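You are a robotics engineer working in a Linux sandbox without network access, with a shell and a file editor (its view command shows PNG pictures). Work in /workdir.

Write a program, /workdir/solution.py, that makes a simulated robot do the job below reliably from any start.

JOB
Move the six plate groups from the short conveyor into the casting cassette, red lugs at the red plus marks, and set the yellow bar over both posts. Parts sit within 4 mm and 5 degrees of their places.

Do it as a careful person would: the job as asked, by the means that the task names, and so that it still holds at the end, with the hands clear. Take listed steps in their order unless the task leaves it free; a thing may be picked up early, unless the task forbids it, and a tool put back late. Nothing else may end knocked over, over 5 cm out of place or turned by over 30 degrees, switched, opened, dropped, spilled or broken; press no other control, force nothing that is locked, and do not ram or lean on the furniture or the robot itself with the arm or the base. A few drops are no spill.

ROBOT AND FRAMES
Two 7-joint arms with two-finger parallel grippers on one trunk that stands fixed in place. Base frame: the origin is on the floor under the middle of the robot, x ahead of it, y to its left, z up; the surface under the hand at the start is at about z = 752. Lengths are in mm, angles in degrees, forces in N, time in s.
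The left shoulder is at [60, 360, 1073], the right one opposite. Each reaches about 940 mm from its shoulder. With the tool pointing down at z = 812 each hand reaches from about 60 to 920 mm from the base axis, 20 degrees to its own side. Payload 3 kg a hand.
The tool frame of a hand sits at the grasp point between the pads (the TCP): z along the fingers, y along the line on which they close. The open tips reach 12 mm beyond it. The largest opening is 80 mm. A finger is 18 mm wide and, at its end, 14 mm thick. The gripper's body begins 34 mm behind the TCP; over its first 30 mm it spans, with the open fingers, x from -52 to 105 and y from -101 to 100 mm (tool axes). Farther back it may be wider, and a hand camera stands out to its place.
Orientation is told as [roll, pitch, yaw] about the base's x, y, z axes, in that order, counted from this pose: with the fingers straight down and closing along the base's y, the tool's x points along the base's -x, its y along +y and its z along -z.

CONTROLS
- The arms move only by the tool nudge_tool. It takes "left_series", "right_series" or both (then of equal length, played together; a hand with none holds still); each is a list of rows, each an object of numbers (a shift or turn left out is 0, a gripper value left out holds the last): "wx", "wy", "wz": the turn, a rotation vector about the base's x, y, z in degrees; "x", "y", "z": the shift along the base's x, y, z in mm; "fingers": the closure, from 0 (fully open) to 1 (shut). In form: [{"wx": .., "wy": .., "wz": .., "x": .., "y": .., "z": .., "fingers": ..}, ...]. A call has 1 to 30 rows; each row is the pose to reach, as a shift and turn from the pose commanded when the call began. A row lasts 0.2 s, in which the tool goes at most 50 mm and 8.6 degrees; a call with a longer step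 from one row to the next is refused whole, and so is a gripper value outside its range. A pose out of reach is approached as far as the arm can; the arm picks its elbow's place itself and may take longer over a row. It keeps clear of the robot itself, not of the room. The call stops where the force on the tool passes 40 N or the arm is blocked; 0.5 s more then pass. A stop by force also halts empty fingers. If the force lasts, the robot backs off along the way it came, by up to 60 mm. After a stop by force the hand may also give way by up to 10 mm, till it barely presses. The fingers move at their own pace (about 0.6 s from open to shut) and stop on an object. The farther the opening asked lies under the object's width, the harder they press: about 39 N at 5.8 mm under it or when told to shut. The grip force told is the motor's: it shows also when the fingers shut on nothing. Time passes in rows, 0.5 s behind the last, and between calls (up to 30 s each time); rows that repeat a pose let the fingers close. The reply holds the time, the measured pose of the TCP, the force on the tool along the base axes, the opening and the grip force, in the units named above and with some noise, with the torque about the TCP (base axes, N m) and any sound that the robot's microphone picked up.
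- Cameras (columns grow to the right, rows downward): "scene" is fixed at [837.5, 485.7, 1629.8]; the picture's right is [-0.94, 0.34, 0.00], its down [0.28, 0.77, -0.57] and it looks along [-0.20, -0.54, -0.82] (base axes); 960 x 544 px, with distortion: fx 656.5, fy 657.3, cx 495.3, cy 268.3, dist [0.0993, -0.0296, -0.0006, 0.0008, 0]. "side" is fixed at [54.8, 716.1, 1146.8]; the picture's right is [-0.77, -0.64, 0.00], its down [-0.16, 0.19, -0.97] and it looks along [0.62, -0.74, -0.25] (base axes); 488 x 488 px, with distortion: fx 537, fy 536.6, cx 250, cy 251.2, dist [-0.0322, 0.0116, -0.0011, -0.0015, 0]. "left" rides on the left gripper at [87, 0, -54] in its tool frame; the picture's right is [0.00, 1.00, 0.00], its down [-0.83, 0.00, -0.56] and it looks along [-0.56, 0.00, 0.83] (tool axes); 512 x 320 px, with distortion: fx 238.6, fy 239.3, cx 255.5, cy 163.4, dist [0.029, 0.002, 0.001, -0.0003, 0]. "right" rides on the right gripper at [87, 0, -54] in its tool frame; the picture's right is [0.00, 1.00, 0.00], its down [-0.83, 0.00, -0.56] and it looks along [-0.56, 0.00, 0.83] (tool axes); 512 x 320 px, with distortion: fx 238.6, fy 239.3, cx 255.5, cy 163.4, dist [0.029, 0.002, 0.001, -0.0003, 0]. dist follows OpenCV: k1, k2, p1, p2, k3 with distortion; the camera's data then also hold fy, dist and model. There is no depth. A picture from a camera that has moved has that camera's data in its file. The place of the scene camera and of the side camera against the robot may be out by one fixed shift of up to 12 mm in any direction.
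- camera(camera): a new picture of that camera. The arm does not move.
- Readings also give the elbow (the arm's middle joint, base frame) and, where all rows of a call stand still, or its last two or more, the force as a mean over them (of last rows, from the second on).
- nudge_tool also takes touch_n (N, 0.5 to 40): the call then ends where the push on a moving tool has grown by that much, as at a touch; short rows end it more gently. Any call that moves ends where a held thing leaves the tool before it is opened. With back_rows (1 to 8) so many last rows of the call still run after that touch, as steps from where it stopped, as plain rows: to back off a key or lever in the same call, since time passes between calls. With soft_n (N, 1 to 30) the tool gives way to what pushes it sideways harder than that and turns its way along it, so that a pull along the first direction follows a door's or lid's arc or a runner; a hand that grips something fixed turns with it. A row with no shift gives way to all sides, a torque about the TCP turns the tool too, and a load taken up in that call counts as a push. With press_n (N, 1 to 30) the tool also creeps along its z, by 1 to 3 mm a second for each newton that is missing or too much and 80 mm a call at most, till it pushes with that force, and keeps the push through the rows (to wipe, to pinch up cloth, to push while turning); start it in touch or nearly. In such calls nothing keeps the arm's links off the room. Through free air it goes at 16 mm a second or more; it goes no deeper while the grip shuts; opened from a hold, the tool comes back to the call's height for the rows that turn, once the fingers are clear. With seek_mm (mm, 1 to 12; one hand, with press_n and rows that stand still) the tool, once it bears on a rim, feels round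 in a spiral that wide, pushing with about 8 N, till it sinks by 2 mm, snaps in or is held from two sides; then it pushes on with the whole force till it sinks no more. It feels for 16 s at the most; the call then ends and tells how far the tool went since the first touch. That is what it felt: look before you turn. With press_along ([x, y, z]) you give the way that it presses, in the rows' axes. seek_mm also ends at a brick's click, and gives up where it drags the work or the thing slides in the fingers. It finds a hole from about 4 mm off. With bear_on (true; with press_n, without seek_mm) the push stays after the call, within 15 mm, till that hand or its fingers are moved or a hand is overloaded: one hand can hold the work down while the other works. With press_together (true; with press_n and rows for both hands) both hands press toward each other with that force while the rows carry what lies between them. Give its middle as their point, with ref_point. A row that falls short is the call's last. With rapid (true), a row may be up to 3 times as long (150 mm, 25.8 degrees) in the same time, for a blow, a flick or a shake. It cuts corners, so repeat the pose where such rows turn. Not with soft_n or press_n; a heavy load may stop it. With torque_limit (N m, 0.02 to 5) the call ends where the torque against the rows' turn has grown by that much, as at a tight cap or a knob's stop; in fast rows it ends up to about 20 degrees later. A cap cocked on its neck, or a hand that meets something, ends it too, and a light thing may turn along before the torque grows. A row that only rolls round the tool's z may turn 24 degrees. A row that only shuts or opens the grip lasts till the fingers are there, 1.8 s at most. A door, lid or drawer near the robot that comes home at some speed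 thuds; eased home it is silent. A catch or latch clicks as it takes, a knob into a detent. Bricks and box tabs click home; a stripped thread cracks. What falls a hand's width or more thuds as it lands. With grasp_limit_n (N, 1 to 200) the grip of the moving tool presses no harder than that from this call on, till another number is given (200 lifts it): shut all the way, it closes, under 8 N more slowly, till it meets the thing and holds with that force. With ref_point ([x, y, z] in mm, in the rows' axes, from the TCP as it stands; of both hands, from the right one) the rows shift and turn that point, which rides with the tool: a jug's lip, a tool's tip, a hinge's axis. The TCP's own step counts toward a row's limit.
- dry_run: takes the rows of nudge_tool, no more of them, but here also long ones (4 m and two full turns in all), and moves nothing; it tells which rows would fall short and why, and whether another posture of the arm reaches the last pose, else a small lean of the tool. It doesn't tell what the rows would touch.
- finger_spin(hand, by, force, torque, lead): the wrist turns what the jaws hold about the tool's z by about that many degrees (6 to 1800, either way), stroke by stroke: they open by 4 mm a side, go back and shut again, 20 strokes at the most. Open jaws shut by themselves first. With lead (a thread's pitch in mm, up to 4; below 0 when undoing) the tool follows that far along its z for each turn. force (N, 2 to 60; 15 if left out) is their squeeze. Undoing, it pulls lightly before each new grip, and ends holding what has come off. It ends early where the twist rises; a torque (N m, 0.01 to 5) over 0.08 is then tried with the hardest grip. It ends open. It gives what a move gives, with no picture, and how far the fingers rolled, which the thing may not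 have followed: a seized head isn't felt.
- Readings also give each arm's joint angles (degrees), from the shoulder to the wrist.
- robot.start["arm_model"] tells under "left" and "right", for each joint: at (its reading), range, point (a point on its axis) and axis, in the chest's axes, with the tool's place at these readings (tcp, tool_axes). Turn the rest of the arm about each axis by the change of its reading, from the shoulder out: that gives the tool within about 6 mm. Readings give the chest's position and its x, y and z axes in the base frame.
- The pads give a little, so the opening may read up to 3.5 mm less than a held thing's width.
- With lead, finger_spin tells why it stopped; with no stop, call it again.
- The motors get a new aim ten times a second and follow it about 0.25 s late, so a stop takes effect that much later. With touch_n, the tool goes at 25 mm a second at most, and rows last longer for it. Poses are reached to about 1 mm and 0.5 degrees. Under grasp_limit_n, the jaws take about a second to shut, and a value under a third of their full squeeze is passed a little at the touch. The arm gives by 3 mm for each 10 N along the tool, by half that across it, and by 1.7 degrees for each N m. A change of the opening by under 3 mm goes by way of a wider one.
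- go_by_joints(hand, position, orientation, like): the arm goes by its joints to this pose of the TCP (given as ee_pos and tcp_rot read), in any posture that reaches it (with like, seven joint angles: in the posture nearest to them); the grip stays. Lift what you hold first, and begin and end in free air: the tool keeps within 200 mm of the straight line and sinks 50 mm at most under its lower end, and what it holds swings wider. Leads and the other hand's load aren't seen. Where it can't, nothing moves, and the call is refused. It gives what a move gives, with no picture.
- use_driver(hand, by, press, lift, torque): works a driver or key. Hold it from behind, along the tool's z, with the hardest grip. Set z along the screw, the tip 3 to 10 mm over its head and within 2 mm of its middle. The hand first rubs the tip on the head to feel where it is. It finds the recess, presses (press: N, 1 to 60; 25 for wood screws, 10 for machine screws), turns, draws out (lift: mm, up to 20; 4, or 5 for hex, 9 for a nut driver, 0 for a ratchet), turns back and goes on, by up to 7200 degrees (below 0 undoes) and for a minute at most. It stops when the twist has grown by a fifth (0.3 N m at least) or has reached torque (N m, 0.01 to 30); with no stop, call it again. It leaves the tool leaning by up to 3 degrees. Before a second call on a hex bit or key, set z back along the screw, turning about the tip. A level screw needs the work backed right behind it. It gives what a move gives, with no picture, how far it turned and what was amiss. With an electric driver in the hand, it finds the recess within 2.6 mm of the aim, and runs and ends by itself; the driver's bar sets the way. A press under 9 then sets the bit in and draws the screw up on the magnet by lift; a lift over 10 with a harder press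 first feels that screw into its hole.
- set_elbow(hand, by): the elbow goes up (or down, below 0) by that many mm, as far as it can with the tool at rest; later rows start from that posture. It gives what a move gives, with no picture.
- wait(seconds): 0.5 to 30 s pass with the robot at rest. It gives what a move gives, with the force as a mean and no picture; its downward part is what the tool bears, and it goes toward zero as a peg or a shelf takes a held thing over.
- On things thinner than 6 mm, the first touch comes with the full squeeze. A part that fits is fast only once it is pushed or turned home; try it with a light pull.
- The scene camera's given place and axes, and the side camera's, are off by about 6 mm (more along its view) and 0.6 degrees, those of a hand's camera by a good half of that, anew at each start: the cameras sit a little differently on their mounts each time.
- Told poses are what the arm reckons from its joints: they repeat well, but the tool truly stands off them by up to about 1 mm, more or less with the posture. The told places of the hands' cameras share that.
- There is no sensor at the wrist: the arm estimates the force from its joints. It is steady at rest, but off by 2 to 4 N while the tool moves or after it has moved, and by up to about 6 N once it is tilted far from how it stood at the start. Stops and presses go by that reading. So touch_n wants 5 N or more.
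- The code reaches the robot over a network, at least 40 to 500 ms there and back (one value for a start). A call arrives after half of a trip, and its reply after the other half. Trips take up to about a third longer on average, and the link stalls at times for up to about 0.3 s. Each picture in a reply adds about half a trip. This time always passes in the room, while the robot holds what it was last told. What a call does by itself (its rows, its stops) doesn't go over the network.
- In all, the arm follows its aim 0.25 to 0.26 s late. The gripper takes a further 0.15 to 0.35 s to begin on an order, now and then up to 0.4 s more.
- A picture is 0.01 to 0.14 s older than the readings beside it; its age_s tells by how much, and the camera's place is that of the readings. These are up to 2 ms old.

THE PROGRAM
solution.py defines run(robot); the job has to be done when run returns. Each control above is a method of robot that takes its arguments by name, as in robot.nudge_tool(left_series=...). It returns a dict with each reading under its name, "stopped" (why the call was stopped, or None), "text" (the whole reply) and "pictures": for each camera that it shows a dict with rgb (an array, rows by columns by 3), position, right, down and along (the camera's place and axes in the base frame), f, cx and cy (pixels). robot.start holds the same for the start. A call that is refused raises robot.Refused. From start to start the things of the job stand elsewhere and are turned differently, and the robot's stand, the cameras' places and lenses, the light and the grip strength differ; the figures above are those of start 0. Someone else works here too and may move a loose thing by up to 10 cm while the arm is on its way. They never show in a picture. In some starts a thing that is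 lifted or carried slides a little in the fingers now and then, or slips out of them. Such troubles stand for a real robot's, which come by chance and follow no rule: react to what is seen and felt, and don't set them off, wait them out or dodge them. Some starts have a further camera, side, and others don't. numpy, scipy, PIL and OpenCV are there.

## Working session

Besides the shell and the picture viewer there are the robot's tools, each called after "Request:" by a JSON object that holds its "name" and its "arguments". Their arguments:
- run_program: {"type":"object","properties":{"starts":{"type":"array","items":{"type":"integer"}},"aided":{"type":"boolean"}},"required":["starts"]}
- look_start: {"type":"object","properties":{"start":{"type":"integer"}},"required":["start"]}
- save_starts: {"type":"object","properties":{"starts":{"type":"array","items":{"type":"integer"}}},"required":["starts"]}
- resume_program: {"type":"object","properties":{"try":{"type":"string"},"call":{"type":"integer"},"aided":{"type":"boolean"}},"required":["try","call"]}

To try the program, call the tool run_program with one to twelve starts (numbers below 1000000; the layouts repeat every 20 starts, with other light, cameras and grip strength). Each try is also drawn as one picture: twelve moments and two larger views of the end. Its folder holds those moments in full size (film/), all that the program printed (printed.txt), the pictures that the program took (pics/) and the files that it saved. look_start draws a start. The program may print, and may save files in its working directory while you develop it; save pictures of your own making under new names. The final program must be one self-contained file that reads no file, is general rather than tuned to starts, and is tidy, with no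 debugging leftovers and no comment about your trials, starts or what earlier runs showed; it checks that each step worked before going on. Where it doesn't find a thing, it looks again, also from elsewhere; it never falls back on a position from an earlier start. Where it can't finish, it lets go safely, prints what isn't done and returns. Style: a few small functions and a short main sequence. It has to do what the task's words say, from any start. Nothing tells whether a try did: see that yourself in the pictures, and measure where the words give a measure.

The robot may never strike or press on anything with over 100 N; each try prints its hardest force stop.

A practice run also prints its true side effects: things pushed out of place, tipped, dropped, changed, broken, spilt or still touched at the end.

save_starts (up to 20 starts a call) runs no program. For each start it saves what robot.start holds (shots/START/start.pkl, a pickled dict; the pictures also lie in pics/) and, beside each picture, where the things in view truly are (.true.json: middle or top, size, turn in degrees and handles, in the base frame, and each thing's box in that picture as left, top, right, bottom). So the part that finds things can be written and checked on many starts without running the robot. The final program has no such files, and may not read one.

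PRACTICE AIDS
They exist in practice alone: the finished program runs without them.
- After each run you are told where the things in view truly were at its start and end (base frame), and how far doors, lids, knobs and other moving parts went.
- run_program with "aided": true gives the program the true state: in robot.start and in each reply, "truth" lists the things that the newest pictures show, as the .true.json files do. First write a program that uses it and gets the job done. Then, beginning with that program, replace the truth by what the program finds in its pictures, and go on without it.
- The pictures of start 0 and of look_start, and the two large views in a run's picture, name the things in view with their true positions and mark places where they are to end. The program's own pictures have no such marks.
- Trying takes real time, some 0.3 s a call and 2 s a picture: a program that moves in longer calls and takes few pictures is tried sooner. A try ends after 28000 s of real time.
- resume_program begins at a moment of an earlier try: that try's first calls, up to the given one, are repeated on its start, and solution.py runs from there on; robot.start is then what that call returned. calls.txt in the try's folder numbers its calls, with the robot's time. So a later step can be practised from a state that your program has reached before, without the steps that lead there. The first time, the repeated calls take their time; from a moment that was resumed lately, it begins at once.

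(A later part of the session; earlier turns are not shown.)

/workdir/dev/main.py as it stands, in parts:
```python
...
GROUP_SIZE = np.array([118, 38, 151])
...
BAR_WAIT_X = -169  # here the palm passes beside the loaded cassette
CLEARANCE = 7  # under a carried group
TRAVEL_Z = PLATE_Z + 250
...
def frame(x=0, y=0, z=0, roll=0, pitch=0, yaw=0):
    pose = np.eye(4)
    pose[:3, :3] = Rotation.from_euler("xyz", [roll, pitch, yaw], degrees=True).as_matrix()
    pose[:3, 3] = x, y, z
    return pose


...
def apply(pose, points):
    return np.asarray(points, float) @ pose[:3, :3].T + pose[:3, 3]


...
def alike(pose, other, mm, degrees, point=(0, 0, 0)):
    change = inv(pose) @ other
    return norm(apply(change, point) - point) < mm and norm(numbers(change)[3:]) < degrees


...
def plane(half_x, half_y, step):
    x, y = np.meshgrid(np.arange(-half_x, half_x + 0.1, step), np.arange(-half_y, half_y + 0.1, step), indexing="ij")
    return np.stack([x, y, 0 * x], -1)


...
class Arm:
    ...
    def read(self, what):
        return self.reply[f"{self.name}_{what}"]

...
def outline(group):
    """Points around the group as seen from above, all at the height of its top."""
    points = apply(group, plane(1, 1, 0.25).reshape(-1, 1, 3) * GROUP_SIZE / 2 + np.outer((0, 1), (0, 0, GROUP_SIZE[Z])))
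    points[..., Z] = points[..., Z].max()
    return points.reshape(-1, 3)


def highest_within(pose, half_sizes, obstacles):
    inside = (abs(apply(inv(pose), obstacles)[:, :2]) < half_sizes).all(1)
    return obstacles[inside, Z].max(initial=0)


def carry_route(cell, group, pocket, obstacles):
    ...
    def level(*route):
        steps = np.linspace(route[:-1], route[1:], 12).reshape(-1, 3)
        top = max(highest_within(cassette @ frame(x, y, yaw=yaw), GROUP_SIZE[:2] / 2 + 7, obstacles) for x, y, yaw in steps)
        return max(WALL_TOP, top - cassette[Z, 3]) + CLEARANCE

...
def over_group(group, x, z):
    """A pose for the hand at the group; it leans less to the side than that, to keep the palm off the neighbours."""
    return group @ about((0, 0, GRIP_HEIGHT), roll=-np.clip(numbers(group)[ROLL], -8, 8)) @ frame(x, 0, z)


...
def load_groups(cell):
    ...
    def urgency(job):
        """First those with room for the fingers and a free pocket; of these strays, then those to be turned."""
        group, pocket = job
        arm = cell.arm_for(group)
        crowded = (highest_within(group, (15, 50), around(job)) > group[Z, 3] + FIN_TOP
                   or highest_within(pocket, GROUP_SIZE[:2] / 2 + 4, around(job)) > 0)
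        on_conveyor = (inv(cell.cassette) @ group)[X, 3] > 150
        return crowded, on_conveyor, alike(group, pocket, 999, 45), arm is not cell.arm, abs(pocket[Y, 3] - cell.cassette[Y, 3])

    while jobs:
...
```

```bash
cd /workdir/dev && python - <<'E'
s=open('main.py').read()
def rep(a,b):
    global s
    assert s.count(a)==1,(a,s.count(a)); s=s.replace(a,b)
rep('''    points = apply(group, plane(1, 1, 0.25).reshape(-1, 1, 3) * GROUP_SIZE / 2 + np.outer((0, 1), (0, 0, GROUP_SIZE[Z])))
    points[..., Z] = points[..., Z].max()
    return points.reshape(-1, 3)
''','''    foot = plane(1, 1, 0.25).reshape(-1, 3) * GROUP_SIZE / 2
    points = apply(group, np.r_[foot, foot + (0, 0, GROUP_SIZE[Z])])
    points[:, Z] = points[:, Z].max()
    return points
''')
rep('''        top = max(highest_within(cassette @ frame(x, y, yaw=yaw), GROUP_SIZE[:2] / 2 + 7, obstacles) for x, y, yaw in steps)
''','''        top = max(highest_within(cassette @ frame(x, y, yaw=yaw), GROUP_SIZE[:2] / 2 + CLEARANCE, obstacles)
                  for x, y, yaw in steps)
''')
rep("CLEARANCE = 7  # under a carried group","CLEARANCE = 7  # under and around a carried group")
rep('''        return crowded, on_conveyor, alike(group, pocket, 999, 45), arm is not cell.arm, abs(pocket[Y, 3] - cell.cassette[Y, 3])
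''','''        off_middle = abs(pocket[Y, 3] - cell.cassette[Y, 3])
        return crowded, on_conveyor, alike(group, pocket, 999, 45), arm is not cell.arm, off_middle
''')
rep('''    """A pose for the hand at the group; it leans less to the side than that, to keep the palm off the neighbours."""
''','''    """A pose for the hand at the group, leaning a little less to the side to keep the palm off the neighbours."""
''')
open('main.py','w').write(s)
E
awk 'length>120{print FILENAME": "FNR": "length}' main.py; python -m pyflakes main.py 2>&1 | head; python - <<'E'
import re
s=open('/workdir/dev/main.py').read()
for n in set(re.findall(r'\b[A-Z][A-Z_]{2,}\b',s))|set(re.findall(r'def (\w+)',s)):
    if len(re.findall(r'\b'+n+r'\b',s))<2: print('once:',n)
E
sed -n '262,300p;388,400p;485,665p' main.py
```

```text
python3.13: No module named pyflakes
once: run
once: TM_CCOEFF
once: TM_CCOEFF_NORMED
once: BORDER_CONSTANT
def calibrate(views_by_hand, cassette, red_ends):
    """The exact pose of the cassette and how each camera sits on its hand, both from the plus marks."""
    marks = [(end * MARK_X, y, 0.5) for end, y in zip(red_ends, POCKET_Y)]
    sightings = [(hand, view, mark, pixel) for hand, views in enumerate(views_by_hand) for view in views
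                 for mark in marks if (pixel := find_mark(view, cassette @ frame(*mark))) is not None]
    for hand in (0, 1):
        ends = [np.sign(mark[X]) for seen_by, _, mark, _ in sightings if seen_by == hand]
        require(min(ends.count(1), ends.count(-1)) >= 2, "too few plus marks are to be seen")
    spread = np.r_[50, 50, 0.3, 10, np.tile([3, 3, 3, 0.5, 0.5, 0.5], 2)]

    def unpack(values):
        return cassette @ frame(*values[:3], yaw=values[3]), [frame(*values[4:10]), frame(*values[10:])]

    def errors(values):
        pose, mounts = unpack(values)
        for hand, view, _, _ in sightings:
            view.pose = view.told @ mounts[hand]
        misses = [view.pixels(apply(pose, mark)) - pixel for _, view, mark, pixel in sightings]
        return np.r_[np.ravel(misses), 0.3 * values / spread]

    result = least_squares(errors, 0 * spread, loss="soft_l1", f_scale=0.4)
    require(np.median(abs(result.fun)) < 0.5, "the plus marks do not agree")
    return unpack(result.x)


def sits_in(views, pocket):
    pose, match = fit(views, LUGS, pocket, (X, Y, Z, YAW), scales=(2, 0.7, 0))
    return match > 0.63 and alike(pose, pocket, 6, 5, LUG_MIDDLE)


def lies_on_posts(views, seat):
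    pose, match = fit(views, BAR, seat, range(6), scales=(2, 0))
    holes = [(-POST_Y, 0, 0), (POST_Y, 0, 0)]
    misses = abs(apply(inv(seat) @ pose, holes) - holes)
    return match > 0.6 and (misses < (5, 5, (POST_TOP - POST_SHOULDER) / 2)).all()


def measure_group(views, guess, cassette, leans=((0, 0),), headings=(0,)):
    """A group's place from its lugs, and from its separators which way it leans and faces: (pose, score or 0).
    def send(self, rows, **limits):
        try:
            self.reply = self.robot.nudge_tool(**{f"{self.name}_series": rows}, **limits)
        except self.robot.Refused as refusal:
            raise Trouble(f"a move was refused: {refusal}")
        return not self.reply["stopped"]

    def fingers(self, gap, force=200):
        self.send([{"fingers": 1 - min(gap, 80) / 80}] * 4, grasp_limit_n=force)
        if gap:
            self.way_back = []

    def follow(self, goals, step, **limits):

# ---------------------------------------------------------------- the groups

def outline(group):
    """Points around the group as seen from above, all at the height of its top."""
    foot = plane(1, 1, 0.25).reshape(-1, 3) * GROUP_SIZE / 2
    points = apply(group, np.r_[foot, foot + (0, 0, GROUP_SIZE[Z])])
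    points[:, Z] = points[:, Z].max()
    return points


def highest_within(pose, half_sizes, obstacles):
    inside = (abs(apply(inv(pose), obstacles)[:, :2]) < half_sizes).all(1)
    return obstacles[inside, Z].max(initial=0)


def carry_route(cell, group, pocket, obstacles):
    """Poses for the held group's foot: up and over the conveyor's fins, then on the lowest way to above the pocket.

    It goes around what is tall, and comes in at a slant so that the pocket's walls would bear it if it slid.
    """
    cassette = cell.cassette
    x0, y0 = apply(inv(cassette), group[:3, 3])[:2]
    y1 = apply(inv(cassette), pocket[:3, 3])[Y]
    yaw0, yaw1 = (cell.arm.wound(pose)[YAW] - numbers(cassette)[YAW] for pose in (group, pocket))

    def level(*route):
        steps = np.linspace(route[:-1], route[1:], 12).reshape(-1, 3)
        top = max(highest_within(cassette @ frame(x, y, yaw=yaw), GROUP_SIZE[:2] / 2 + CLEARANCE, obstacles)
                  for x, y, yaw in steps)
        return max(WALL_TOP, top - cassette[Z, 3]) + CLEARANCE

    out = [(x0, y0, yaw0), (min(x0, FIN_X - 69), y0, yaw0)]
    routes = []
    for slant, aside, mouth in product((20, -20, 0), (0, 15, -15, 40, -40), (y1, (y0 + y1) / 2)):
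        nearly = yaw1 + np.clip(yaw0 + slant - yaw1, -30, 30)
        route = [out[1], (min(x0, 65), mouth, yaw0 + slant), (0, y1 + aside, yaw0 + slant), (0, y1 + aside, nearly),
                 (0, y1, yaw1)]
        routes.append((level(*route) // 20, slant == 0, abs(np.diff(route, axis=0)).sum(), route))
    route = min(routes)[-1]
    low = level(*route)
    over_fins = [cassette @ frame(x, y, max(level(*out), low), yaw=yaw) for x, y, yaw in out]
    across = [cassette @ frame(x, y, low, yaw=yaw) for x, y, yaw in route[1:]]
    return over_fins + [frame(z=15) @ across[0]], across


def over_group(group, x, z):
    """A pose for the hand at the group, leaning a little less to the side to keep the palm off the neighbours."""
    return group @ about((0, 0, GRIP_HEIGHT), roll=-np.clip(numbers(group)[ROLL], -8, 8)) @ frame(x, 0, z)


def pick_group(cell, group, grip_height):
    """Look at the group from close by till it stands where it is expected, and grip it."""
    arm = cell.use(cell.arm_for(group))
    arm.fingers(60)
    for _ in range(4):
        expected = group
        arm.travel(over_group(expected, -45, 202))
        view, unrolled = arm.look(), expected @ about(LUG_MIDDLE, roll=-numbers(expected)[ROLL])
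        group, score = best_fit(measure_group([view], guess, cell.cassette) for guess in (expected, unrolled))
        require(score, "a group is not where it was")
        if alike(group, expected, 8, 8, LUG_MIDDLE):
            break
    else:
        raise Trouble("the looks at a group do not agree")
    grip = over_group(group, 0, grip_height)
    arm.feel(over_group(group, 0, GROUP_SIZE[Z] + 15), grip, force=12)
    require(alike(arm.pose, grip, 6, 3), "the hand met something over a group")
    arm.fingers(0)
    require(arm.holds(GROUP_SIZE[Y], within=6), "the fingers missed a group")
    return arm


def group_in_hand(arm, expected):
    """The pose of the held group in the hand's frame; between the pads it can only slide and pitch."""
    seen, match = fit([arm.look(between_fingers=True)], LUGS, arm.pose @ expected, (X, Y, Z, PITCH, YAW))
    require(match > 0.6 and arm.holds(GROUP_SIZE[Y]), "a group is no longer in the hand")
    held = inv(arm.pose) @ seen
    x, _, z = apply(held, LUG_MIDDLE)
    return levelled(frame(x, 0, z, pitch=numbers(held)[PITCH]) @ frame(*-LUG_MIDDLE), LUG_MIDDLE, 2)


def seat_group(arm, pocket, held):
    """Lower the held group into the pocket below it, a little to one side if it catches on the rim."""
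    for x, y in (0, 0), (0, 0), (3, 0), (-3, 0), (0, 2.5), (0, -2.5):
        held = group_in_hand(arm, held)
        over = pocket @ frame(x, y, WALL_TOP + CLEARANCE) @ inv(held)
        arm.move(over, step=20)
        arm.feel(*(pocket @ frame(x, y, z) @ inv(held) for z in (3, -2)))
        require(arm.holds(GROUP_SIZE[Y]), "a group is no longer in the hand")
        if (inv(pocket) @ arm.pose @ held)[Z, 3] < 10:
            arm.fingers(52)
            arm.move(at_height(arm.pose, TRAVEL_Z), step=30)
            require(sits_in([arm.look()], pocket), "a group does not sit in its pocket")
            return
        arm.move(over, step=10)
    raise Trouble("a group does not go into its pocket")


def move_group(cell, group, pocket, obstacles):
    """Take the group to its pocket; if it touches down on the way, see how it now sits in the hand and go on."""
    at_post = abs(apply(inv(cell.cassette), pocket[:3, 3])[Y]) > POST_Y - PALM_HALF_LENGTH - 20
    grip_height = GRIP_HEIGHT_AT_POST if at_post else GRIP_HEIGHT
    arm, held = pick_group(cell, group, grip_height), frame(z=-grip_height)
    for _ in range(4):
        group = arm.pose @ held
        out, across = ([foot @ inv(held) for foot in leg] for leg in carry_route(cell, group, pocket, obstacles))
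        arm.way_back = arm.way_back or out[::-1]
        arm.move(at_height(arm.pose, out[0][Z, 3] + min(abs(numbers(group)[PITCH]), 25)), *out, step=25)
        if not arm.feel(*across):
            return seat_group(arm, pocket, held)
        arm.fingers(0)
        held = group_in_hand(arm, held)
    raise Trouble("a group does not get across the cassette")


def load_groups(cell):
    """True if all pockets are seen to be filled; else move the groups that are to be found into the empty ones."""
    views = cell.overview()
    filled, empty = [], []
    for pocket in cell.pockets:
        (filled if sits_in(views, pocket) else empty).append(pocket)
    if not empty:
        return True
    loose = [group for group in find_groups(views, cell.cassette)
             if not any(alike(group, pocket, 25, 999, LUG_MIDDLE) for pocket in filled)][:len(empty)]
    require(len(loose) == len(empty), "not all six groups are to be seen")
    detours = [[(inv(pocket) @ group)[Y, 3] ** 2 for pocket in empty] for group in loose]
    jobs = [(loose[group], empty[pocket]) for group, pocket in zip(*linear_sum_assignment(detours))]
    posts = [(x, y + side * POST_Y, POST_TOP) for x, y, side in product((-8, 0, 8), (-10, 10), (-1, 1))]
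    fins = plane(35, 320, 10).reshape(-1, 3) + (FIN_X + 35, 0, FIN_TOP)

    def around(job):
        others = filled + [other[0] for other in jobs if other is not job]
        return np.vstack([apply(cell.cassette, np.r_[posts, fins])] + [outline(group) for group in others])

    def urgency(job):
        """First those with room for the fingers and a free pocket; of these strays, then those to be turned."""
        group, pocket = job
        arm = cell.arm_for(group)
        crowded = (highest_within(group, (15, 50), around(job)) > group[Z, 3] + FIN_TOP
                   or highest_within(pocket, GROUP_SIZE[:2] / 2 + 4, around(job)) > 0)
        on_conveyor = (inv(cell.cassette) @ group)[X, 3] > 150
        off_middle = abs(pocket[Y, 3] - cell.cassette[Y, 3])
        return crowded, on_conveyor, alike(group, pocket, 999, 45), arm is not cell.arm, off_middle

    while jobs:
        job = min(jobs, key=urgency)
        move_group(cell, *job, around(job))
        jobs = [other for other in jobs if other is not job]
        filled.append(job[1])
    return False


# ---------------------------------------------------------------- the bar

def facing(arm, bar):
    """The bar's pose with the end in front that suits this wrist."""
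    return min(bar, bar @ frame(yaw=180), key=lambda pose: abs(arm.wound(pose)[YAW] + 90 * arm.side))


def confirm_bar(arm, bar):
    """The bar's exact pose from close by, if it lies where it is expected."""
    seen, match = fit([arm.look()], BAR, bar, (X, Y, YAW))
    require(match > 0.6 and alike(seen, bar, 8, 3), "the bar is not where it should be")
    return seen


def grip_bar(cell, bar, lean=0, force=200):
    """Grip the handle with the nearer hand, leaned away from the cassette: (arm, the bar's pose in the hand)."""
    arm = cell.use(cell.arms[int(bar[Y, 3] + cell.cassette[Y, 3] < 0)])
    bar, handle = facing(arm, bar), frame(z=HANDLE_HEIGHT + lean / 15, roll=lean * arm.side)
    arm.fingers(HANDLE_WIDTH + 26)
    arm.travel(frame(z=130) @ bar @ handle)
    grip = confirm_bar(arm, bar) @ handle
    arm.move(grip @ frame(z=30), step=20)
    require(not arm.feel(grip, force=12), "the hand met something over the bar")
    arm.fingers(0, force)
    require(arm.holds(HANDLE_WIDTH + lean / 5, within=6), "the fingers missed the bar's handle")
    return arm, inv(handle)
```

```bash
cd /workdir; cp dev/main.py solution.py; cp dev/main.py dev/main_v020.py; python -c "import solution"; rm -rf __pycache__
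```

```text
(no output)
```

Request:
{"name": "run_program", "arguments": {"starts": [40,41,42,43,44,45,46,47,48,49]}}

```text
start 40: the program ran to its end; ended at 502 s after 167 calls; force stops 0; side effects: none; picture: runs/020_start40/film.png
truly, at the start (base frame, mm): red-tipped plate group middle [765.0, 250.0, 873.0], turned 0.0 degrees; red-tipped plate group middle [765.0, 150.0, 873.0], turned 0.0 degrees; red-tipped plate group middle [765.0, 50.0, 873.0], turned 0.0 degrees; red-tipped plate group middle [762.0, -49.0, 873.0], turned 1.0 degrees; red-tipped plate group middle [765.0, -150.0, 873.0], turned 0.0 degrees; red-tipped plate group middle [765.0, -250.0, 873.0], turned 0.0 degrees; hold-down bar middle [440.0, -13.0, 766.0], turned -92.0 degrees
truly, at the end (base frame, mm): red-tipped plate group middle [575.0, 201.0, 827.0], turned 0.0 degrees; red-tipped plate group middle [576.0, 120.0, 827.0], turned 180.0 degrees; red-tipped plate group middle [574.0, 39.0, 827.0], turned 0.0 degrees; red-tipped plate group middle [574.0, -40.0, 827.0], turned 180.0 degrees; red-tipped plate group middle [575.0, -120.0, 827.0], turned 0.0 degrees; red-tipped plate group middle [575.0, -200.0, 827.0], turned 180.0 degrees; hold-down bar middle [575.0, 0.0, 914.0], turned -90.0 degrees; blue connector middle [455.0, -520.0, 756.0], turned 0.0 degrees; red connector middle [445.0, -575.0, 756.0], turned 0.0 degrees; push-in vent plug middle [480.0, 632.0, 758.0], turned -90.0 degrees
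Done: six groups sit in the cassette and the bar lies over both posts.

start 41: the program ran to its end; ended at 536 s after 180 calls; force stops 0; side effects: none; picture: runs/020_start41/film.png
truly, at the start (base frame, mm): red-tipped plate group middle [665.0, 100.0, 873.0], turned 0.0 degrees; red-tipped plate group middle [665.0, 0.0, 873.0], turned 0.0 degrees; red-tipped plate group middle [665.0, -100.0, 873.0], turned 0.0 degrees; red-tipped plate group middle [663.0, -199.0, 873.0], turned 0.0 degrees; red-tipped plate group middle [665.0, -300.0, 873.0], turned 0.0 degrees; red-tipped plate group middle [665.0, -400.0, 873.0], turned 0.0 degrees; hold-down bar middle [346.0, -185.0, 766.0], turned -88.0 degrees; leaflet middle [879.0, -142.0, 1073.0], turned -90.0 degrees
truly, at the end (base frame, mm): red-tipped plate group middle [474.0, 50.0, 827.0], turned -1.0 degrees; red-tipped plate group middle [476.0, -31.0, 827.0], turned 180.0 degrees; red-tipped plate group middle [475.0, -111.0, 827.0], turned 0.0 degrees; red-tipped plate group middle [474.0, -191.0, 827.0], turned 180.0 degrees; red-tipped plate group middle [476.0, -271.0, 827.0], turned 0.0 degrees; red-tipped plate group middle [474.0, -351.0, 827.0], turned -180.0 degrees; hold-down bar middle [475.0, -150.0, 914.0], turned -90.0 degrees; push-in vent plug middle [380.0, 483.0, 758.0], turned -90.0 degrees; cell link middle [475.0, 495.0, 751.0], turned 0.0 degrees; cell link middle [475.0, 545.0, 751.0], turned 0.0 degrees; cell link middle [475.0, 445.0, 751.0], turned 0.0 degrees
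Looking again: the right hand was stopped: stopped in row 8 (right hand): the held thing left the tool; the commanded pose is now the measured one
Done: six groups sit in the cassette and the bar lies over both posts.

start 42: the program ran to its end; ended at 500 s after 163 calls; force stops 1, the hardest at 40 N; side effects: none; picture: runs/020_start42/film.png
truly, at the start (base frame, mm): red-tipped plate group middle [615.0, 200.0, 873.0], turned 0.0 degrees; red-tipped plate group middle [615.0, 100.0, 873.0], turned 0.0 degrees; red-tipped plate group middle [618.0, 1.0, 873.0], turned 0.0 degrees; red-tipped plate group middle [614.0, -102.0, 873.0], turned 1.0 degrees; red-tipped plate group middle [615.0, -200.0, 873.0], turned 0.0 degrees; red-tipped plate group middle [612.0, -298.0, 873.0], turned -1.0 degrees; hold-down bar middle [271.0, -79.0, 766.0], turned -88.0 degrees; leaflet middle [826.0, -50.0, 1073.0], turned -90.0 degrees
truly, at the end (base frame, mm): red-tipped plate group middle [426.0, 150.0, 827.0], turned 1.0 degrees; red-tipped plate group middle [426.0, 69.0, 827.0], turned -180.0 degrees; red-tipped plate group middle [425.0, -10.0, 827.0], turned 0.0 degrees; red-tipped plate group middle [426.0, -89.0, 827.0], turned -180.0 degrees; red-tipped plate group middle [425.0, -169.0, 827.0], turned 0.0 degrees; red-tipped plate group middle [426.0, -251.0, 827.0], turned -180.0 degrees; hold-down bar middle [425.0, -50.0, 914.0], turned -90.0 degrees; push-in vent plug middle [330.0, 583.0, 758.0], turned -90.0 degrees; cell link middle [425.0, 495.0, 751.0], turned 0.0 degrees; cell link middle [425.0, 545.0, 751.0], turned 0.0 degrees; blue connector middle [305.0, -570.0, 756.0], turned 0.0 degrees; blue lead middle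 [440.0, -572.0, 749.0]; cell link middle [425.0, 445.0, 751.0], turned 0.0 degrees; cell link middle [425.0, 595.0, 751.0], turned 0.0 degrees; red lead middle [430.0, -627.0, 749.0]; red connector middle [295.0, -625.0, 756.0], turned 0.0 degrees
Done: six groups sit in the cassette and the bar lies over both posts.

start 43: the program ran to its end; ended at 570 s after 188 calls; force stops 0; side effects: none; picture: runs/020_start43/film.png
truly, at the start (base frame, mm): red-tipped plate group middle [665.0, 150.0, 873.0], turned 0.0 degrees; red-tipped plate group middle [665.0, 50.0, 873.0], turned 0.0 degrees; red-tipped plate group middle [665.0, -50.0, 873.0], turned 0.0 degrees; red-tipped plate group middle [665.0, -150.0, 873.0], turned 0.0 degrees; red-tipped plate group middle [665.0, -250.0, 873.0], turned 0.0 degrees; red-tipped plate group middle [665.0, -350.0, 873.0], turned 0.0 degrees; hold-down bar middle [327.0, -141.0, 766.0], turned -90.0 degrees; leaflet middle [869.0, -109.0, 1073.0], turned -90.0 degrees; cell link middle [475.0, 395.0, 751.0], turned 0.0 degrees
truly, at the end (base frame, mm): red-tipped plate group middle [474.0, 100.0, 827.0], turned 0.0 degrees; red-tipped plate group middle [476.0, 19.0, 827.0], turned -180.0 degrees; red-tipped plate group middle [475.0, -60.0, 827.0], turned 0.0 degrees; red-tipped plate group middle [476.0, -139.0, 827.0], turned 180.0 degrees; red-tipped plate group middle [474.0, -221.0, 827.0], turned 0.0 degrees; red-tipped plate group middle [476.0, -300.0, 827.0], turned 180.0 degrees; hold-down bar middle [475.0, -100.0, 914.0], turned -90.0 degrees; push-in vent plug middle [380.0, 532.0, 758.0], turned -90.0 degrees; blue connector middle [355.0, -620.0, 756.0], turned 0.0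 degrees; cell link middle [475.0, 495.0, 751.0], turned 0.0 degrees; cell link middle [475.0, 545.0, 751.0], turned 0.0 degrees; cell link middle [475.0, 445.0, 751.0], turned 0.0 degrees; cell link middle [475.0, 595.0, 751.0], turned 0.0 degrees
Looking again: a group is no longer in the hand
Looking again: the left hand was stopped: stopped in row 10 (left hand): the held thing left the tool; the commanded pose is now the measured one
Done: six groups sit in the cassette and the bar lies over both posts.

start 44: the program ran to its end; ended at 511 s after 164 calls; force stops 0; side effects: none; picture: runs/020_start44/film.png
truly, at the start (base frame, mm): red-tipped plate group middle [721.0, 99.0, 873.0], turned 0.0 degrees; red-tipped plate group middle [715.0, 0.0, 873.0], turned 0.0 degrees; red-tipped plate group middle [715.0, -100.0, 873.0], turned 0.0 degrees; red-tipped plate group middle [715.0, -200.0, 873.0], turned 0.0 degrees; red-tipped plate group middle [715.0, -300.0, 873.0], turned 0.0 degrees; red-tipped plate group middle [715.0, -400.0, 873.0], turned 0.0 degrees; hold-down bar middle [378.0, -173.0, 766.0], turned -87.0 degrees; push-in vent plug middle [430.0, 483.0, 758.0], turned -90.0 degrees; cell link middle [525.0, 545.0, 751.0], turned 0.0 degrees; motorcycle battery case middle [565.0, 720.0, 797.0], turned -90.0 degrees; cell link middle [525.0, 495.0, 751.0], turned 0.0 degrees; cell link middle [525.0, 445.0, 751.0], turned 0.0 degrees; leaflet middle [924.0, -154.0, 1073.0], turned -92.0 degrees; cell link middle [525.0, 395.0, 751.0], turned 0.0 degrees; cell link middle [525.0, 345.0, 751.0], turned 0.0 degrees; motorcycle battery cover middle [645.0, 445.0, 753.0], turned -90.0 degrees
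truly, at the end (base frame, mm): red-tipped plate group middle [526.0, 51.0, 827.0], turned 0.0 degrees; red-tipped plate group middle [525.0, -29.0, 827.0], turned -180.0 degrees; red-tipped plate group middle [525.0, -110.0, 827.0], turned 0.0 degrees; red-tipped plate group middle [526.0, -189.0, 827.0], turned -180.0 degrees; red-tipped plate group middle [525.0, -269.0, 827.0], turned 0.0 degrees; red-tipped plate group middle [526.0, -350.0, 827.0], turned 180.0 degrees; hold-down bar middle [525.0, -149.0, 914.0], turned -90.0 degrees; push-in vent plug middle [430.0, 483.0, 758.0], turned -90.0 degrees; blue connector middle [405.0, -670.0, 756.0], turned 0.0 degrees; cell link middle [525.0, 495.0, 751.0], turned 0.0 degrees; cell link middle [525.0, 545.0, 751.0], turned 0.0 degrees
Done: six groups sit in the cassette and the bar lies over both posts.

start 45: the program ran to its end; ended at 694 s after 219 calls; force stops 1, the hardest at 40 N; side effects: none; picture: runs/020_start45/film.png
truly, at the start (base frame, mm): red-tipped plate group middle [615.0, 200.0, 873.0], turned 0.0 degrees; red-tipped plate group middle [615.0, 100.0, 873.0], turned 0.0 degrees; red-tipped plate group middle [615.0, 0.0, 873.0], turned 0.0 degrees; red-tipped plate group middle [615.0, -100.0, 873.0], turned -4.0 degrees; red-tipped plate group middle [615.0, -200.0, 873.0], turned 0.0 degrees; red-tipped plate group middle [615.0, -300.0, 873.0], turned 0.0 degrees; hold-down bar middle [287.0, 15.0, 766.0], turned -93.0 degrees; leaflet middle [831.0, -50.0, 1073.0], turned -90.0 degrees
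truly, at the end (base frame, mm): red-tipped plate group middle [425.0, 151.0, 827.0], turned 0.0 degrees; red-tipped plate group middle [425.0, 70.0, 827.0], turned 180.0 degrees; red-tipped plate group middle [425.0, -11.0, 827.0], turned 0.0 degrees; red-tipped plate group middle [425.0, -91.0, 827.0], turned 180.0 degrees; red-tipped plate group middle [425.0, -171.0, 827.0], turned 0.0 degrees; red-tipped plate group middle [425.0, -251.0, 827.0], turned -180.0 degrees; hold-down bar middle [425.0, -50.0, 914.0], turned -90.0 degrees; push-in vent plug middle [330.0, 583.0, 758.0], turned -90.0 degrees; cell link middle [425.0, 545.0, 751.0], turned 0.0 degrees; cell link middle [425.0, 495.0, 751.0], turned 0.0 degrees; blue connector middle [305.0, -570.0, 756.0], turned 0.0 degrees; blue lead middle [440.0, -572.0, 749.0]; cell link middle [425.0, 595.0, 751.0], turned 0.0 degrees; cell link middle [425.0, 445.0, 751.0], turned 0.0 degrees; red lead middle [430.0, -627.0, 749.0]; red connector middle [295.0, -625.0, 756.0], turned 0.0 degrees
Looking again: the right hand was stopped: stopped in row 15 (right hand): the held thing left the tool; the commanded pose is now the measured one
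Looking again: the left hand was stopped: stopped in row 8 (left hand): the held thing left the tool; the commanded pose is now the measured one
Looking again: the left hand was stopped: stopped in row 8 (left hand): the held thing left the tool; the commanded pose is now the measured one
Done: six groups sit in the cassette and the bar lies over both posts.

start 46: the program ran to its end; ended at 535 s after 165 calls; force stops 0; side effects: none; picture: runs/020_start46/film.png
truly, at the start (base frame, mm): red-tipped plate group middle [615.0, 250.0, 873.0], turned 0.0 degrees; red-tipped plate group middle [615.0, 150.0, 873.0], turned 0.0 degrees; red-tipped plate group middle [615.0, 50.0, 873.0], turned 0.0 degrees; red-tipped plate group middle [615.0, -50.0, 873.0], turned 0.0 degrees; red-tipped plate group middle [615.0, -150.0, 873.0], turned 0.0 degrees; red-tipped plate group middle [615.0, -250.0, 873.0], turned 0.0 degrees; hold-down bar middle [283.0, 41.0, 766.0], turned -86.0 degrees; leaflet middle [821.0, 9.0, 1073.0], turned -91.0 degrees
truly, at the end (base frame, mm): red-tipped plate group middle [425.0, 200.0, 827.0], turned 0.0 degrees; red-tipped plate group middle [426.0, 121.0, 827.0], turned -180.0 degrees; red-tipped plate group middle [426.0, 41.0, 827.0], turned 0.0 degrees; red-tipped plate group middle [426.0, -41.0, 827.0], turned 180.0 degrees; red-tipped plate group middle [425.0, -121.0, 827.0], turned 0.0 degrees; red-tipped plate group middle [426.0, -200.0, 827.0], turned 180.0 degrees; hold-down bar middle [426.0, 1.0, 914.0], turned -90.0 degrees; cell link middle [425.0, 495.0, 751.0], turned 0.0 degrees; cell link middle [425.0, 545.0, 751.0], turned 0.0 degrees; blue connector middle [305.0, -520.0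, 756.0], turned 0.0 degrees; blue lead middle [440.0, -522.0, 749.0]; red lead middle [430.0, -577.0, 749.0]; cell link middle [425.0, 595.0, 751.0], turned 0.0 degrees; red connector middle [295.0, -575.0, 756.0], turned 0.0 degrees; push-in vent plug middle [330.0, 632.0, 758.0], turned -90.0 degrees; cell link middle [425.0, 645.0, 751.0], turned 0.0 degrees
Done: six groups sit in the cassette and the bar lies over both posts.

start 47: the program ran to its end; ended at 465 s after 165 calls; force stops 0; side effects: none; picture: runs/020_start47/film.png
truly, at the start (base frame, mm): red-tipped plate group middle [665.0, 200.0, 873.0], turned 0.0 degrees; red-tipped plate group middle [665.0, 100.0, 873.0], turned 0.0 degrees; red-tipped plate group middle [665.0, 0.0, 873.0], turned 0.0 degrees; red-tipped plate group middle [665.0, -100.0, 873.0], turned 0.0 degrees; red-tipped plate group middle [665.0, -200.0, 873.0], turned 0.0 degrees; red-tipped plate group middle [665.0, -300.0, 873.0], turned 0.0 degrees; hold-down bar middle [325.0, -136.0, 766.0], turned -91.0 degrees; leaflet middle [876.0, -50.0, 1073.0], turned -90.0 degrees; cell link middle [475.0, 445.0, 751.0], turned 0.0 degrees; cell link middle [475.0, 495.0, 751.0], turned 0.0 degrees
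truly, at the end (base frame, mm): red-tipped plate group middle [476.0, 151.0, 827.0], turned 0.0 degrees; red-tipped plate group middle [475.0, 70.0, 827.0], turned 180.0 degrees; red-tipped plate group middle [476.0, -10.0, 827.0], turned 0.0 degrees; red-tipped plate group middle [476.0, -89.0, 827.0], turned 180.0 degrees; red-tipped plate group middle [476.0, -170.0, 827.0], turned 0.0 degrees; red-tipped plate group middle [476.0, -249.0, 827.0], turned -180.0 degrees; hold-down bar middle [476.0, -49.0, 914.0], turned -90.0 degrees; push-in vent plug middle [380.0, 583.0, 758.0], turned -90.0 degrees; blue connector middle [355.0, -570.0, 756.0], turned 0.0 degrees; cell link middle [475.0, 495.0, 751.0], turned 0.0 degrees; cell link middle [475.0, 545.0, 751.0], turned 0.0 degrees; red connector middle [345.0, -625.0, 756.0], turned 0.0 degrees; cell link middle [475.0, 445.0, 751.0], turned 0.0 degrees; cell link middle [475.0, 595.0, 751.0], turned 0.0 degrees; blue lead middle [490.0, -572.0, 749.0]
Done: six groups sit in the cassette and the bar lies over both posts.

start 48: the program ran to its end; ended at 487 s after 163 calls; force stops 0; side effects: none; picture: runs/020_start48/film.png
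truly, at the start (base frame, mm): red-tipped plate group middle [665.0, 200.0, 873.0], turned 0.0 degrees; red-tipped plate group middle [665.0, 100.0, 873.0], turned 0.0 degrees; red-tipped plate group middle [665.0, 0.0, 873.0], turned 0.0 degrees; red-tipped plate group middle [665.0, -100.0, 873.0], turned 0.0 degrees; red-tipped plate group middle [665.0, -200.0, 873.0], turned 0.0 degrees; red-tipped plate group middle [665.0, -300.0, 873.0], turned 0.0 degrees; hold-down bar middle [321.0, -49.0, 766.0], turned -86.0 degrees; leaflet middle [882.0, -61.0, 1073.0], turned -90.0 degrees; cell link middle [475.0, 445.0, 751.0], turned 0.0 degrees
truly, at the end (base frame, mm): red-tipped plate group middle [474.0, 151.0, 827.0], turned 0.0 degrees; red-tipped plate group middle [475.0, 70.0, 827.0], turned 180.0 degrees; red-tipped plate group middle [474.0, -10.0, 827.0], turned 0.0 degrees; red-tipped plate group middle [475.0, -90.0, 827.0], turned 180.0 degrees; red-tipped plate group middle [474.0, -170.0, 827.0], turned 0.0 degrees; red-tipped plate group middle [475.0, -250.0, 827.0], turned 180.0 degrees; hold-down bar middle [474.0, -51.0, 914.0], turned -90.0 degrees; push-in vent plug middle [380.0, 582.0, 758.0], turned -90.0 degrees; blue connector middle [355.0, -570.0, 756.0], turned 0.0 degrees; cell link middle [475.0, 545.0, 751.0], turned 0.0 degrees; cell link middle [475.0, 495.0, 751.0], turned 0.0 degrees; red connector middle [345.0, -625.0, 756.0], turned 0.0 degrees; blue lead middle [490.0, -572.0, 749.0]; cell link middle [475.0, 595.0, 751.0], turned 0.0 degrees; cell link middle [475.0, 445.0, 751.0], turned 0.0 degrees
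Done: six groups sit in the cassette and the bar lies over both posts.

start 49: the program ran to its end; ended at 1130 s after 360 calls; force stops 0; side effects: cas bar is still touched; picture: runs/020_start49/film.png
truly, at the start (base frame, mm): red-tipped plate group middle [665.0, 150.0, 873.0], turned 0.0 degrees; red-tipped plate group middle [668.0, 50.0, 873.0], turned 3.0 degrees; red-tipped plate group middle [665.0, -50.0, 873.0], turned 0.0 degrees; red-tipped plate group middle [665.0, -150.0, 873.0], turned 0.0 degrees; red-tipped plate group middle [665.0, -250.0, 873.0], turned 0.0 degrees; red-tipped plate group middle [665.0, -350.0, 873.0], turned 0.0 degrees; hold-down bar middle [345.0, -39.0, 766.0], turned -89.0 degrees; leaflet middle [876.0, -100.0, 1073.0], turned -90.0 degrees
truly, at the end (base frame, mm): red-tipped plate group middle [475.0, 100.0, 827.0], turned 0.0 degrees; red-tipped plate group middle [476.0, 20.0, 827.0], turned 180.0 degrees; red-tipped plate group middle [476.0, -60.0, 827.0], turned 0.0 degrees; red-tipped plate group middle [475.0, -140.0, 827.0], turned 179.0 degrees; red-tipped plate group middle [475.0, -220.0, 827.0], turned 0.0 degrees; red-tipped plate group middle [475.0, -300.0, 827.0], turned 180.0 degrees; hold-down bar middle [107.0, -44.0, 166.0], turned -92.0 degrees; push-in vent plug middle [380.0, 533.0, 758.0], turned -90.0 degrees; blue connector middle [355.0, -620.0, 756.0], turned 0.0 degrees; cell link middle [475.0, 495.0, 751.0], turned 0.0 degrees; cell link middle [475.0, 545.0, 751.0], turned 0.0 degrees; cell link middle [475.0, 445.0, 751.0], turned 0.0 degrees; cell link middle [475.0, 595.0, 751.0], turned 0.0 degrees
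Looking again: a group is no longer in the hand
Looking again: not all six groups are to be seen
Looking again: a group is not where it was
Looking again: the bar is no longer in the hand
Looking again: the bar is no longer in the hand
Looking again: the bar is no longer in the hand
Looking again: the bar is no longer in the hand
Looking again: the bar is no longer in the hand
Looking again: the right hand was stopped: stopped in row 14 (right hand): the held thing left the tool; the commanded pose is now the measured one
Looking again: the bar is not to be seen
Looking again: the bar is not to be seen
Not done: the groups were loaded, but the bar is not seen over them on both posts.
```

```bash
cd /workdir; ls runs/020_start49 runs/020_start49/pics | head -20; ls runs/020_start49/pics | grep -c png; ls runs/020_start49/pics | grep png | tr '\n' ' '; cat runs/020_start49/pics/$(ls runs/020_start49/pics | grep json | sed -n 60p) | head -c 900
```

```text
runs/020_start49:
calls.txt
film
film.png
pics
printed.txt
solution.py

runs/020_start49/pics:
000_left.json
000_left.png
000_right.json
000_right.png
000_scene.json
000_scene.png
000_side.json
000_side.png
004_left.json
004_left.png
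008_right.json
102
000_left.png 000_right.png 000_scene.png 000_side.png 004_left.png 008_right.png 011_right.png 013_right.png 016_right.png 019_right.png 025_left.png 027_left.png 030_left.png 033_left.png 037_left.png 040_left.png 044_right.png 047_right.png 052_right.png 062_right.png 066_right.png 074_right.png 080_right.png 085_right.png 092_right.png 098_right.png 104_left.png 112_left.png 118_left.png 122_left.png 128_left.png 134_left.png 139_right.png 145_right.png 151_right.png 153_right.png 157_left.png 159_left.png 164_left.png 166_left.png 169_right.png 171_right.png 176_right.png 181_right.png 184_right.png 187_left.png 189_left.png 194_right.png 199_right.png 205_right.png 207_right.png 209_right.png 212_left.png 215_left.png 219_right.png 224_right.png 232_right.png 234_right.png 237_left.png 239_left.png 244_right.png 249_right.png 253_right.png 261_right.png 263_right.png 266_left.png 268_left.png 273_right.png 278_right.png 282_right.png 286_right.png 294_right.png 296_right.png 299_left.png 301_left.png 306_right.png 311_right.png 315_right.png 319_right.png 327_right.png 329_right.png 332_left.png 334_left.png 338_right.png 344_right.png 348_right.png 352_right.png 356_right.png 360_right.png 368_right.png 370_right.png 373_left.png 375_left.png 379_right.png 387_right.png 390_right.png 393_left.png 395_left.png 399_left.png 401_left.png 404_right.png 406_right.png {"position": [366.6, 91.4, 1349.4], "right": [0.0031, 1.0, 0.0019], "down": [0.9119, -0.0036, 0.4103], "along": [0.4103, 0.0004, -0.912], "f": 238.6, "cx": 255.5, "cy": 163.4, "fy": 239.3, "dist": [0.029, 0.002, 0.001, -0.0003, 0], "model": "radial", "age_s": 0.046}
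```

View /workdir/runs/020_start49/film.png

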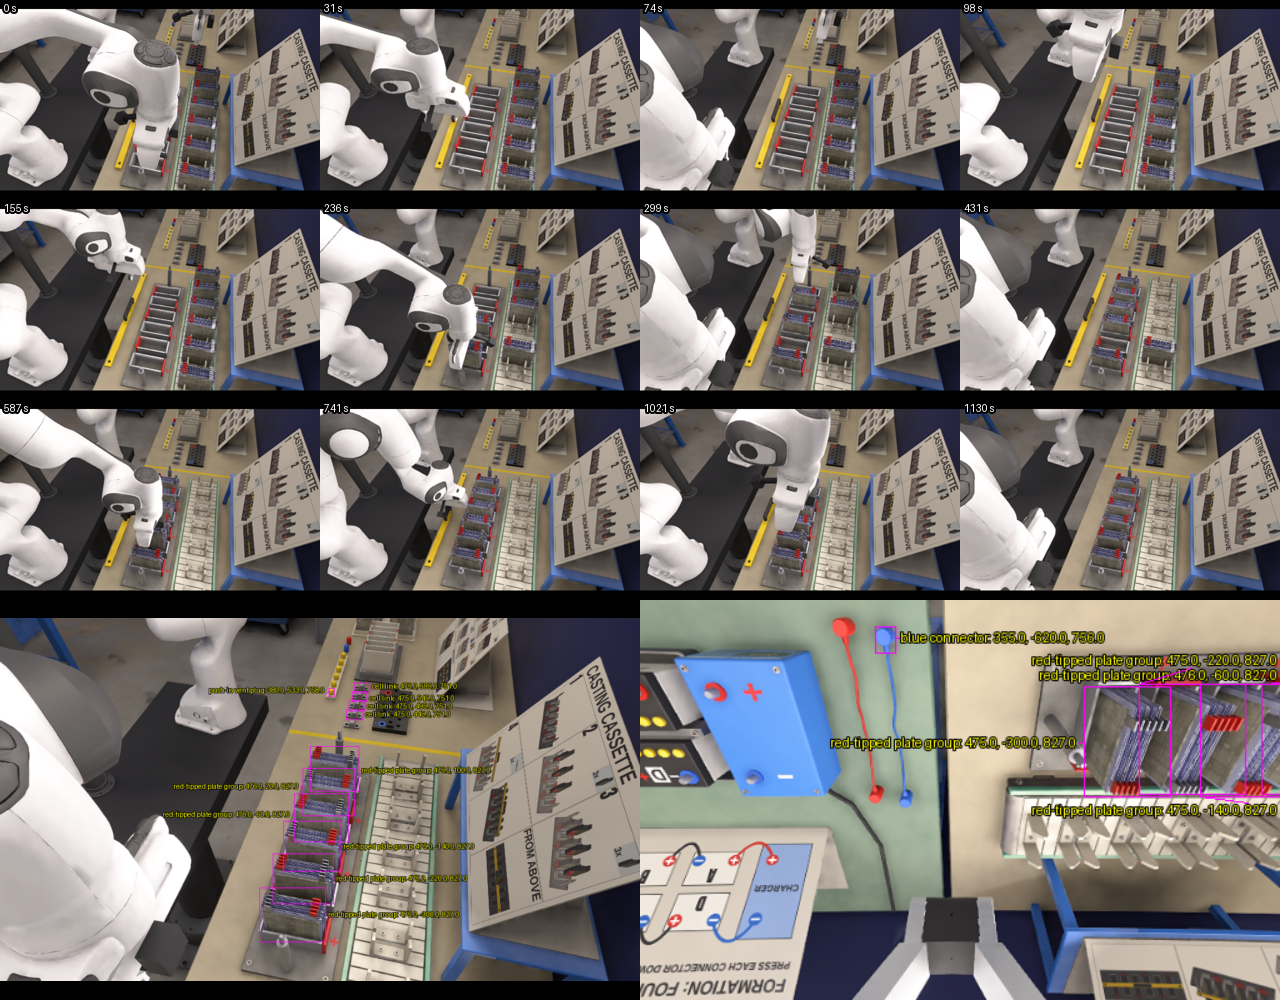

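```bash
cd /workdir; python - <<'E'
import cv2,numpy as np,json
ims=[]
for n in '219 224 244 249 253 278 282 344 348 352 356 360'.split():
    p=f'runs/020_start49/pics/{n}_right'; im=cv2.imread(p+'.png'); j=json.load(open(p+'.json')); print(n,j['position'],j['along'])
    cv2.putText(im,n,(5,20),0,.7,(0,255,255),2); ims.append(im)
cv2.imwrite('dbg/m.png',np.vstack([np.hstack(ims[i:i+3]) for i in range(0,12,3)]))
E
```

```text
219 [305.8, -124.4, 968.5] [0.0043, 0.5636, -0.8261]
224 [474.4, -185.8, 1025.5] [0.0045, 0.5624, -0.8269]
244 [305.1, -125.6, 968.1] [0.0081, 0.5634, -0.8262]
249 [474.3, -186.7, 1026.2] [0.0092, 0.5646, -0.8254]
253 [473.5, -195.8, 1026.9] [0.0078, 0.5642, -0.8256]
278 [475.2, -186.1, 1025.6] [0.0006, 0.5638, -0.8259]
282 [475.3, -196.7, 1032.4] [0.003, 0.5636, -0.8261]
344 [474.9, -186.1, 1026.5] [0.0033, 0.5609, -0.8279]
348 [474.9, -196.9, 1026.7] [0.0033, 0.5651, -0.825]
352 [475.4, -193.8, 1027.3] [0.0006, 0.5588, -0.8293]
356 [474.0, -195.0, 1025.0] [0.0083, 0.5661, -0.8244]
360 [471.7, -196.5, 1025.8] [0.0018, 0.5637, -0.826]
```

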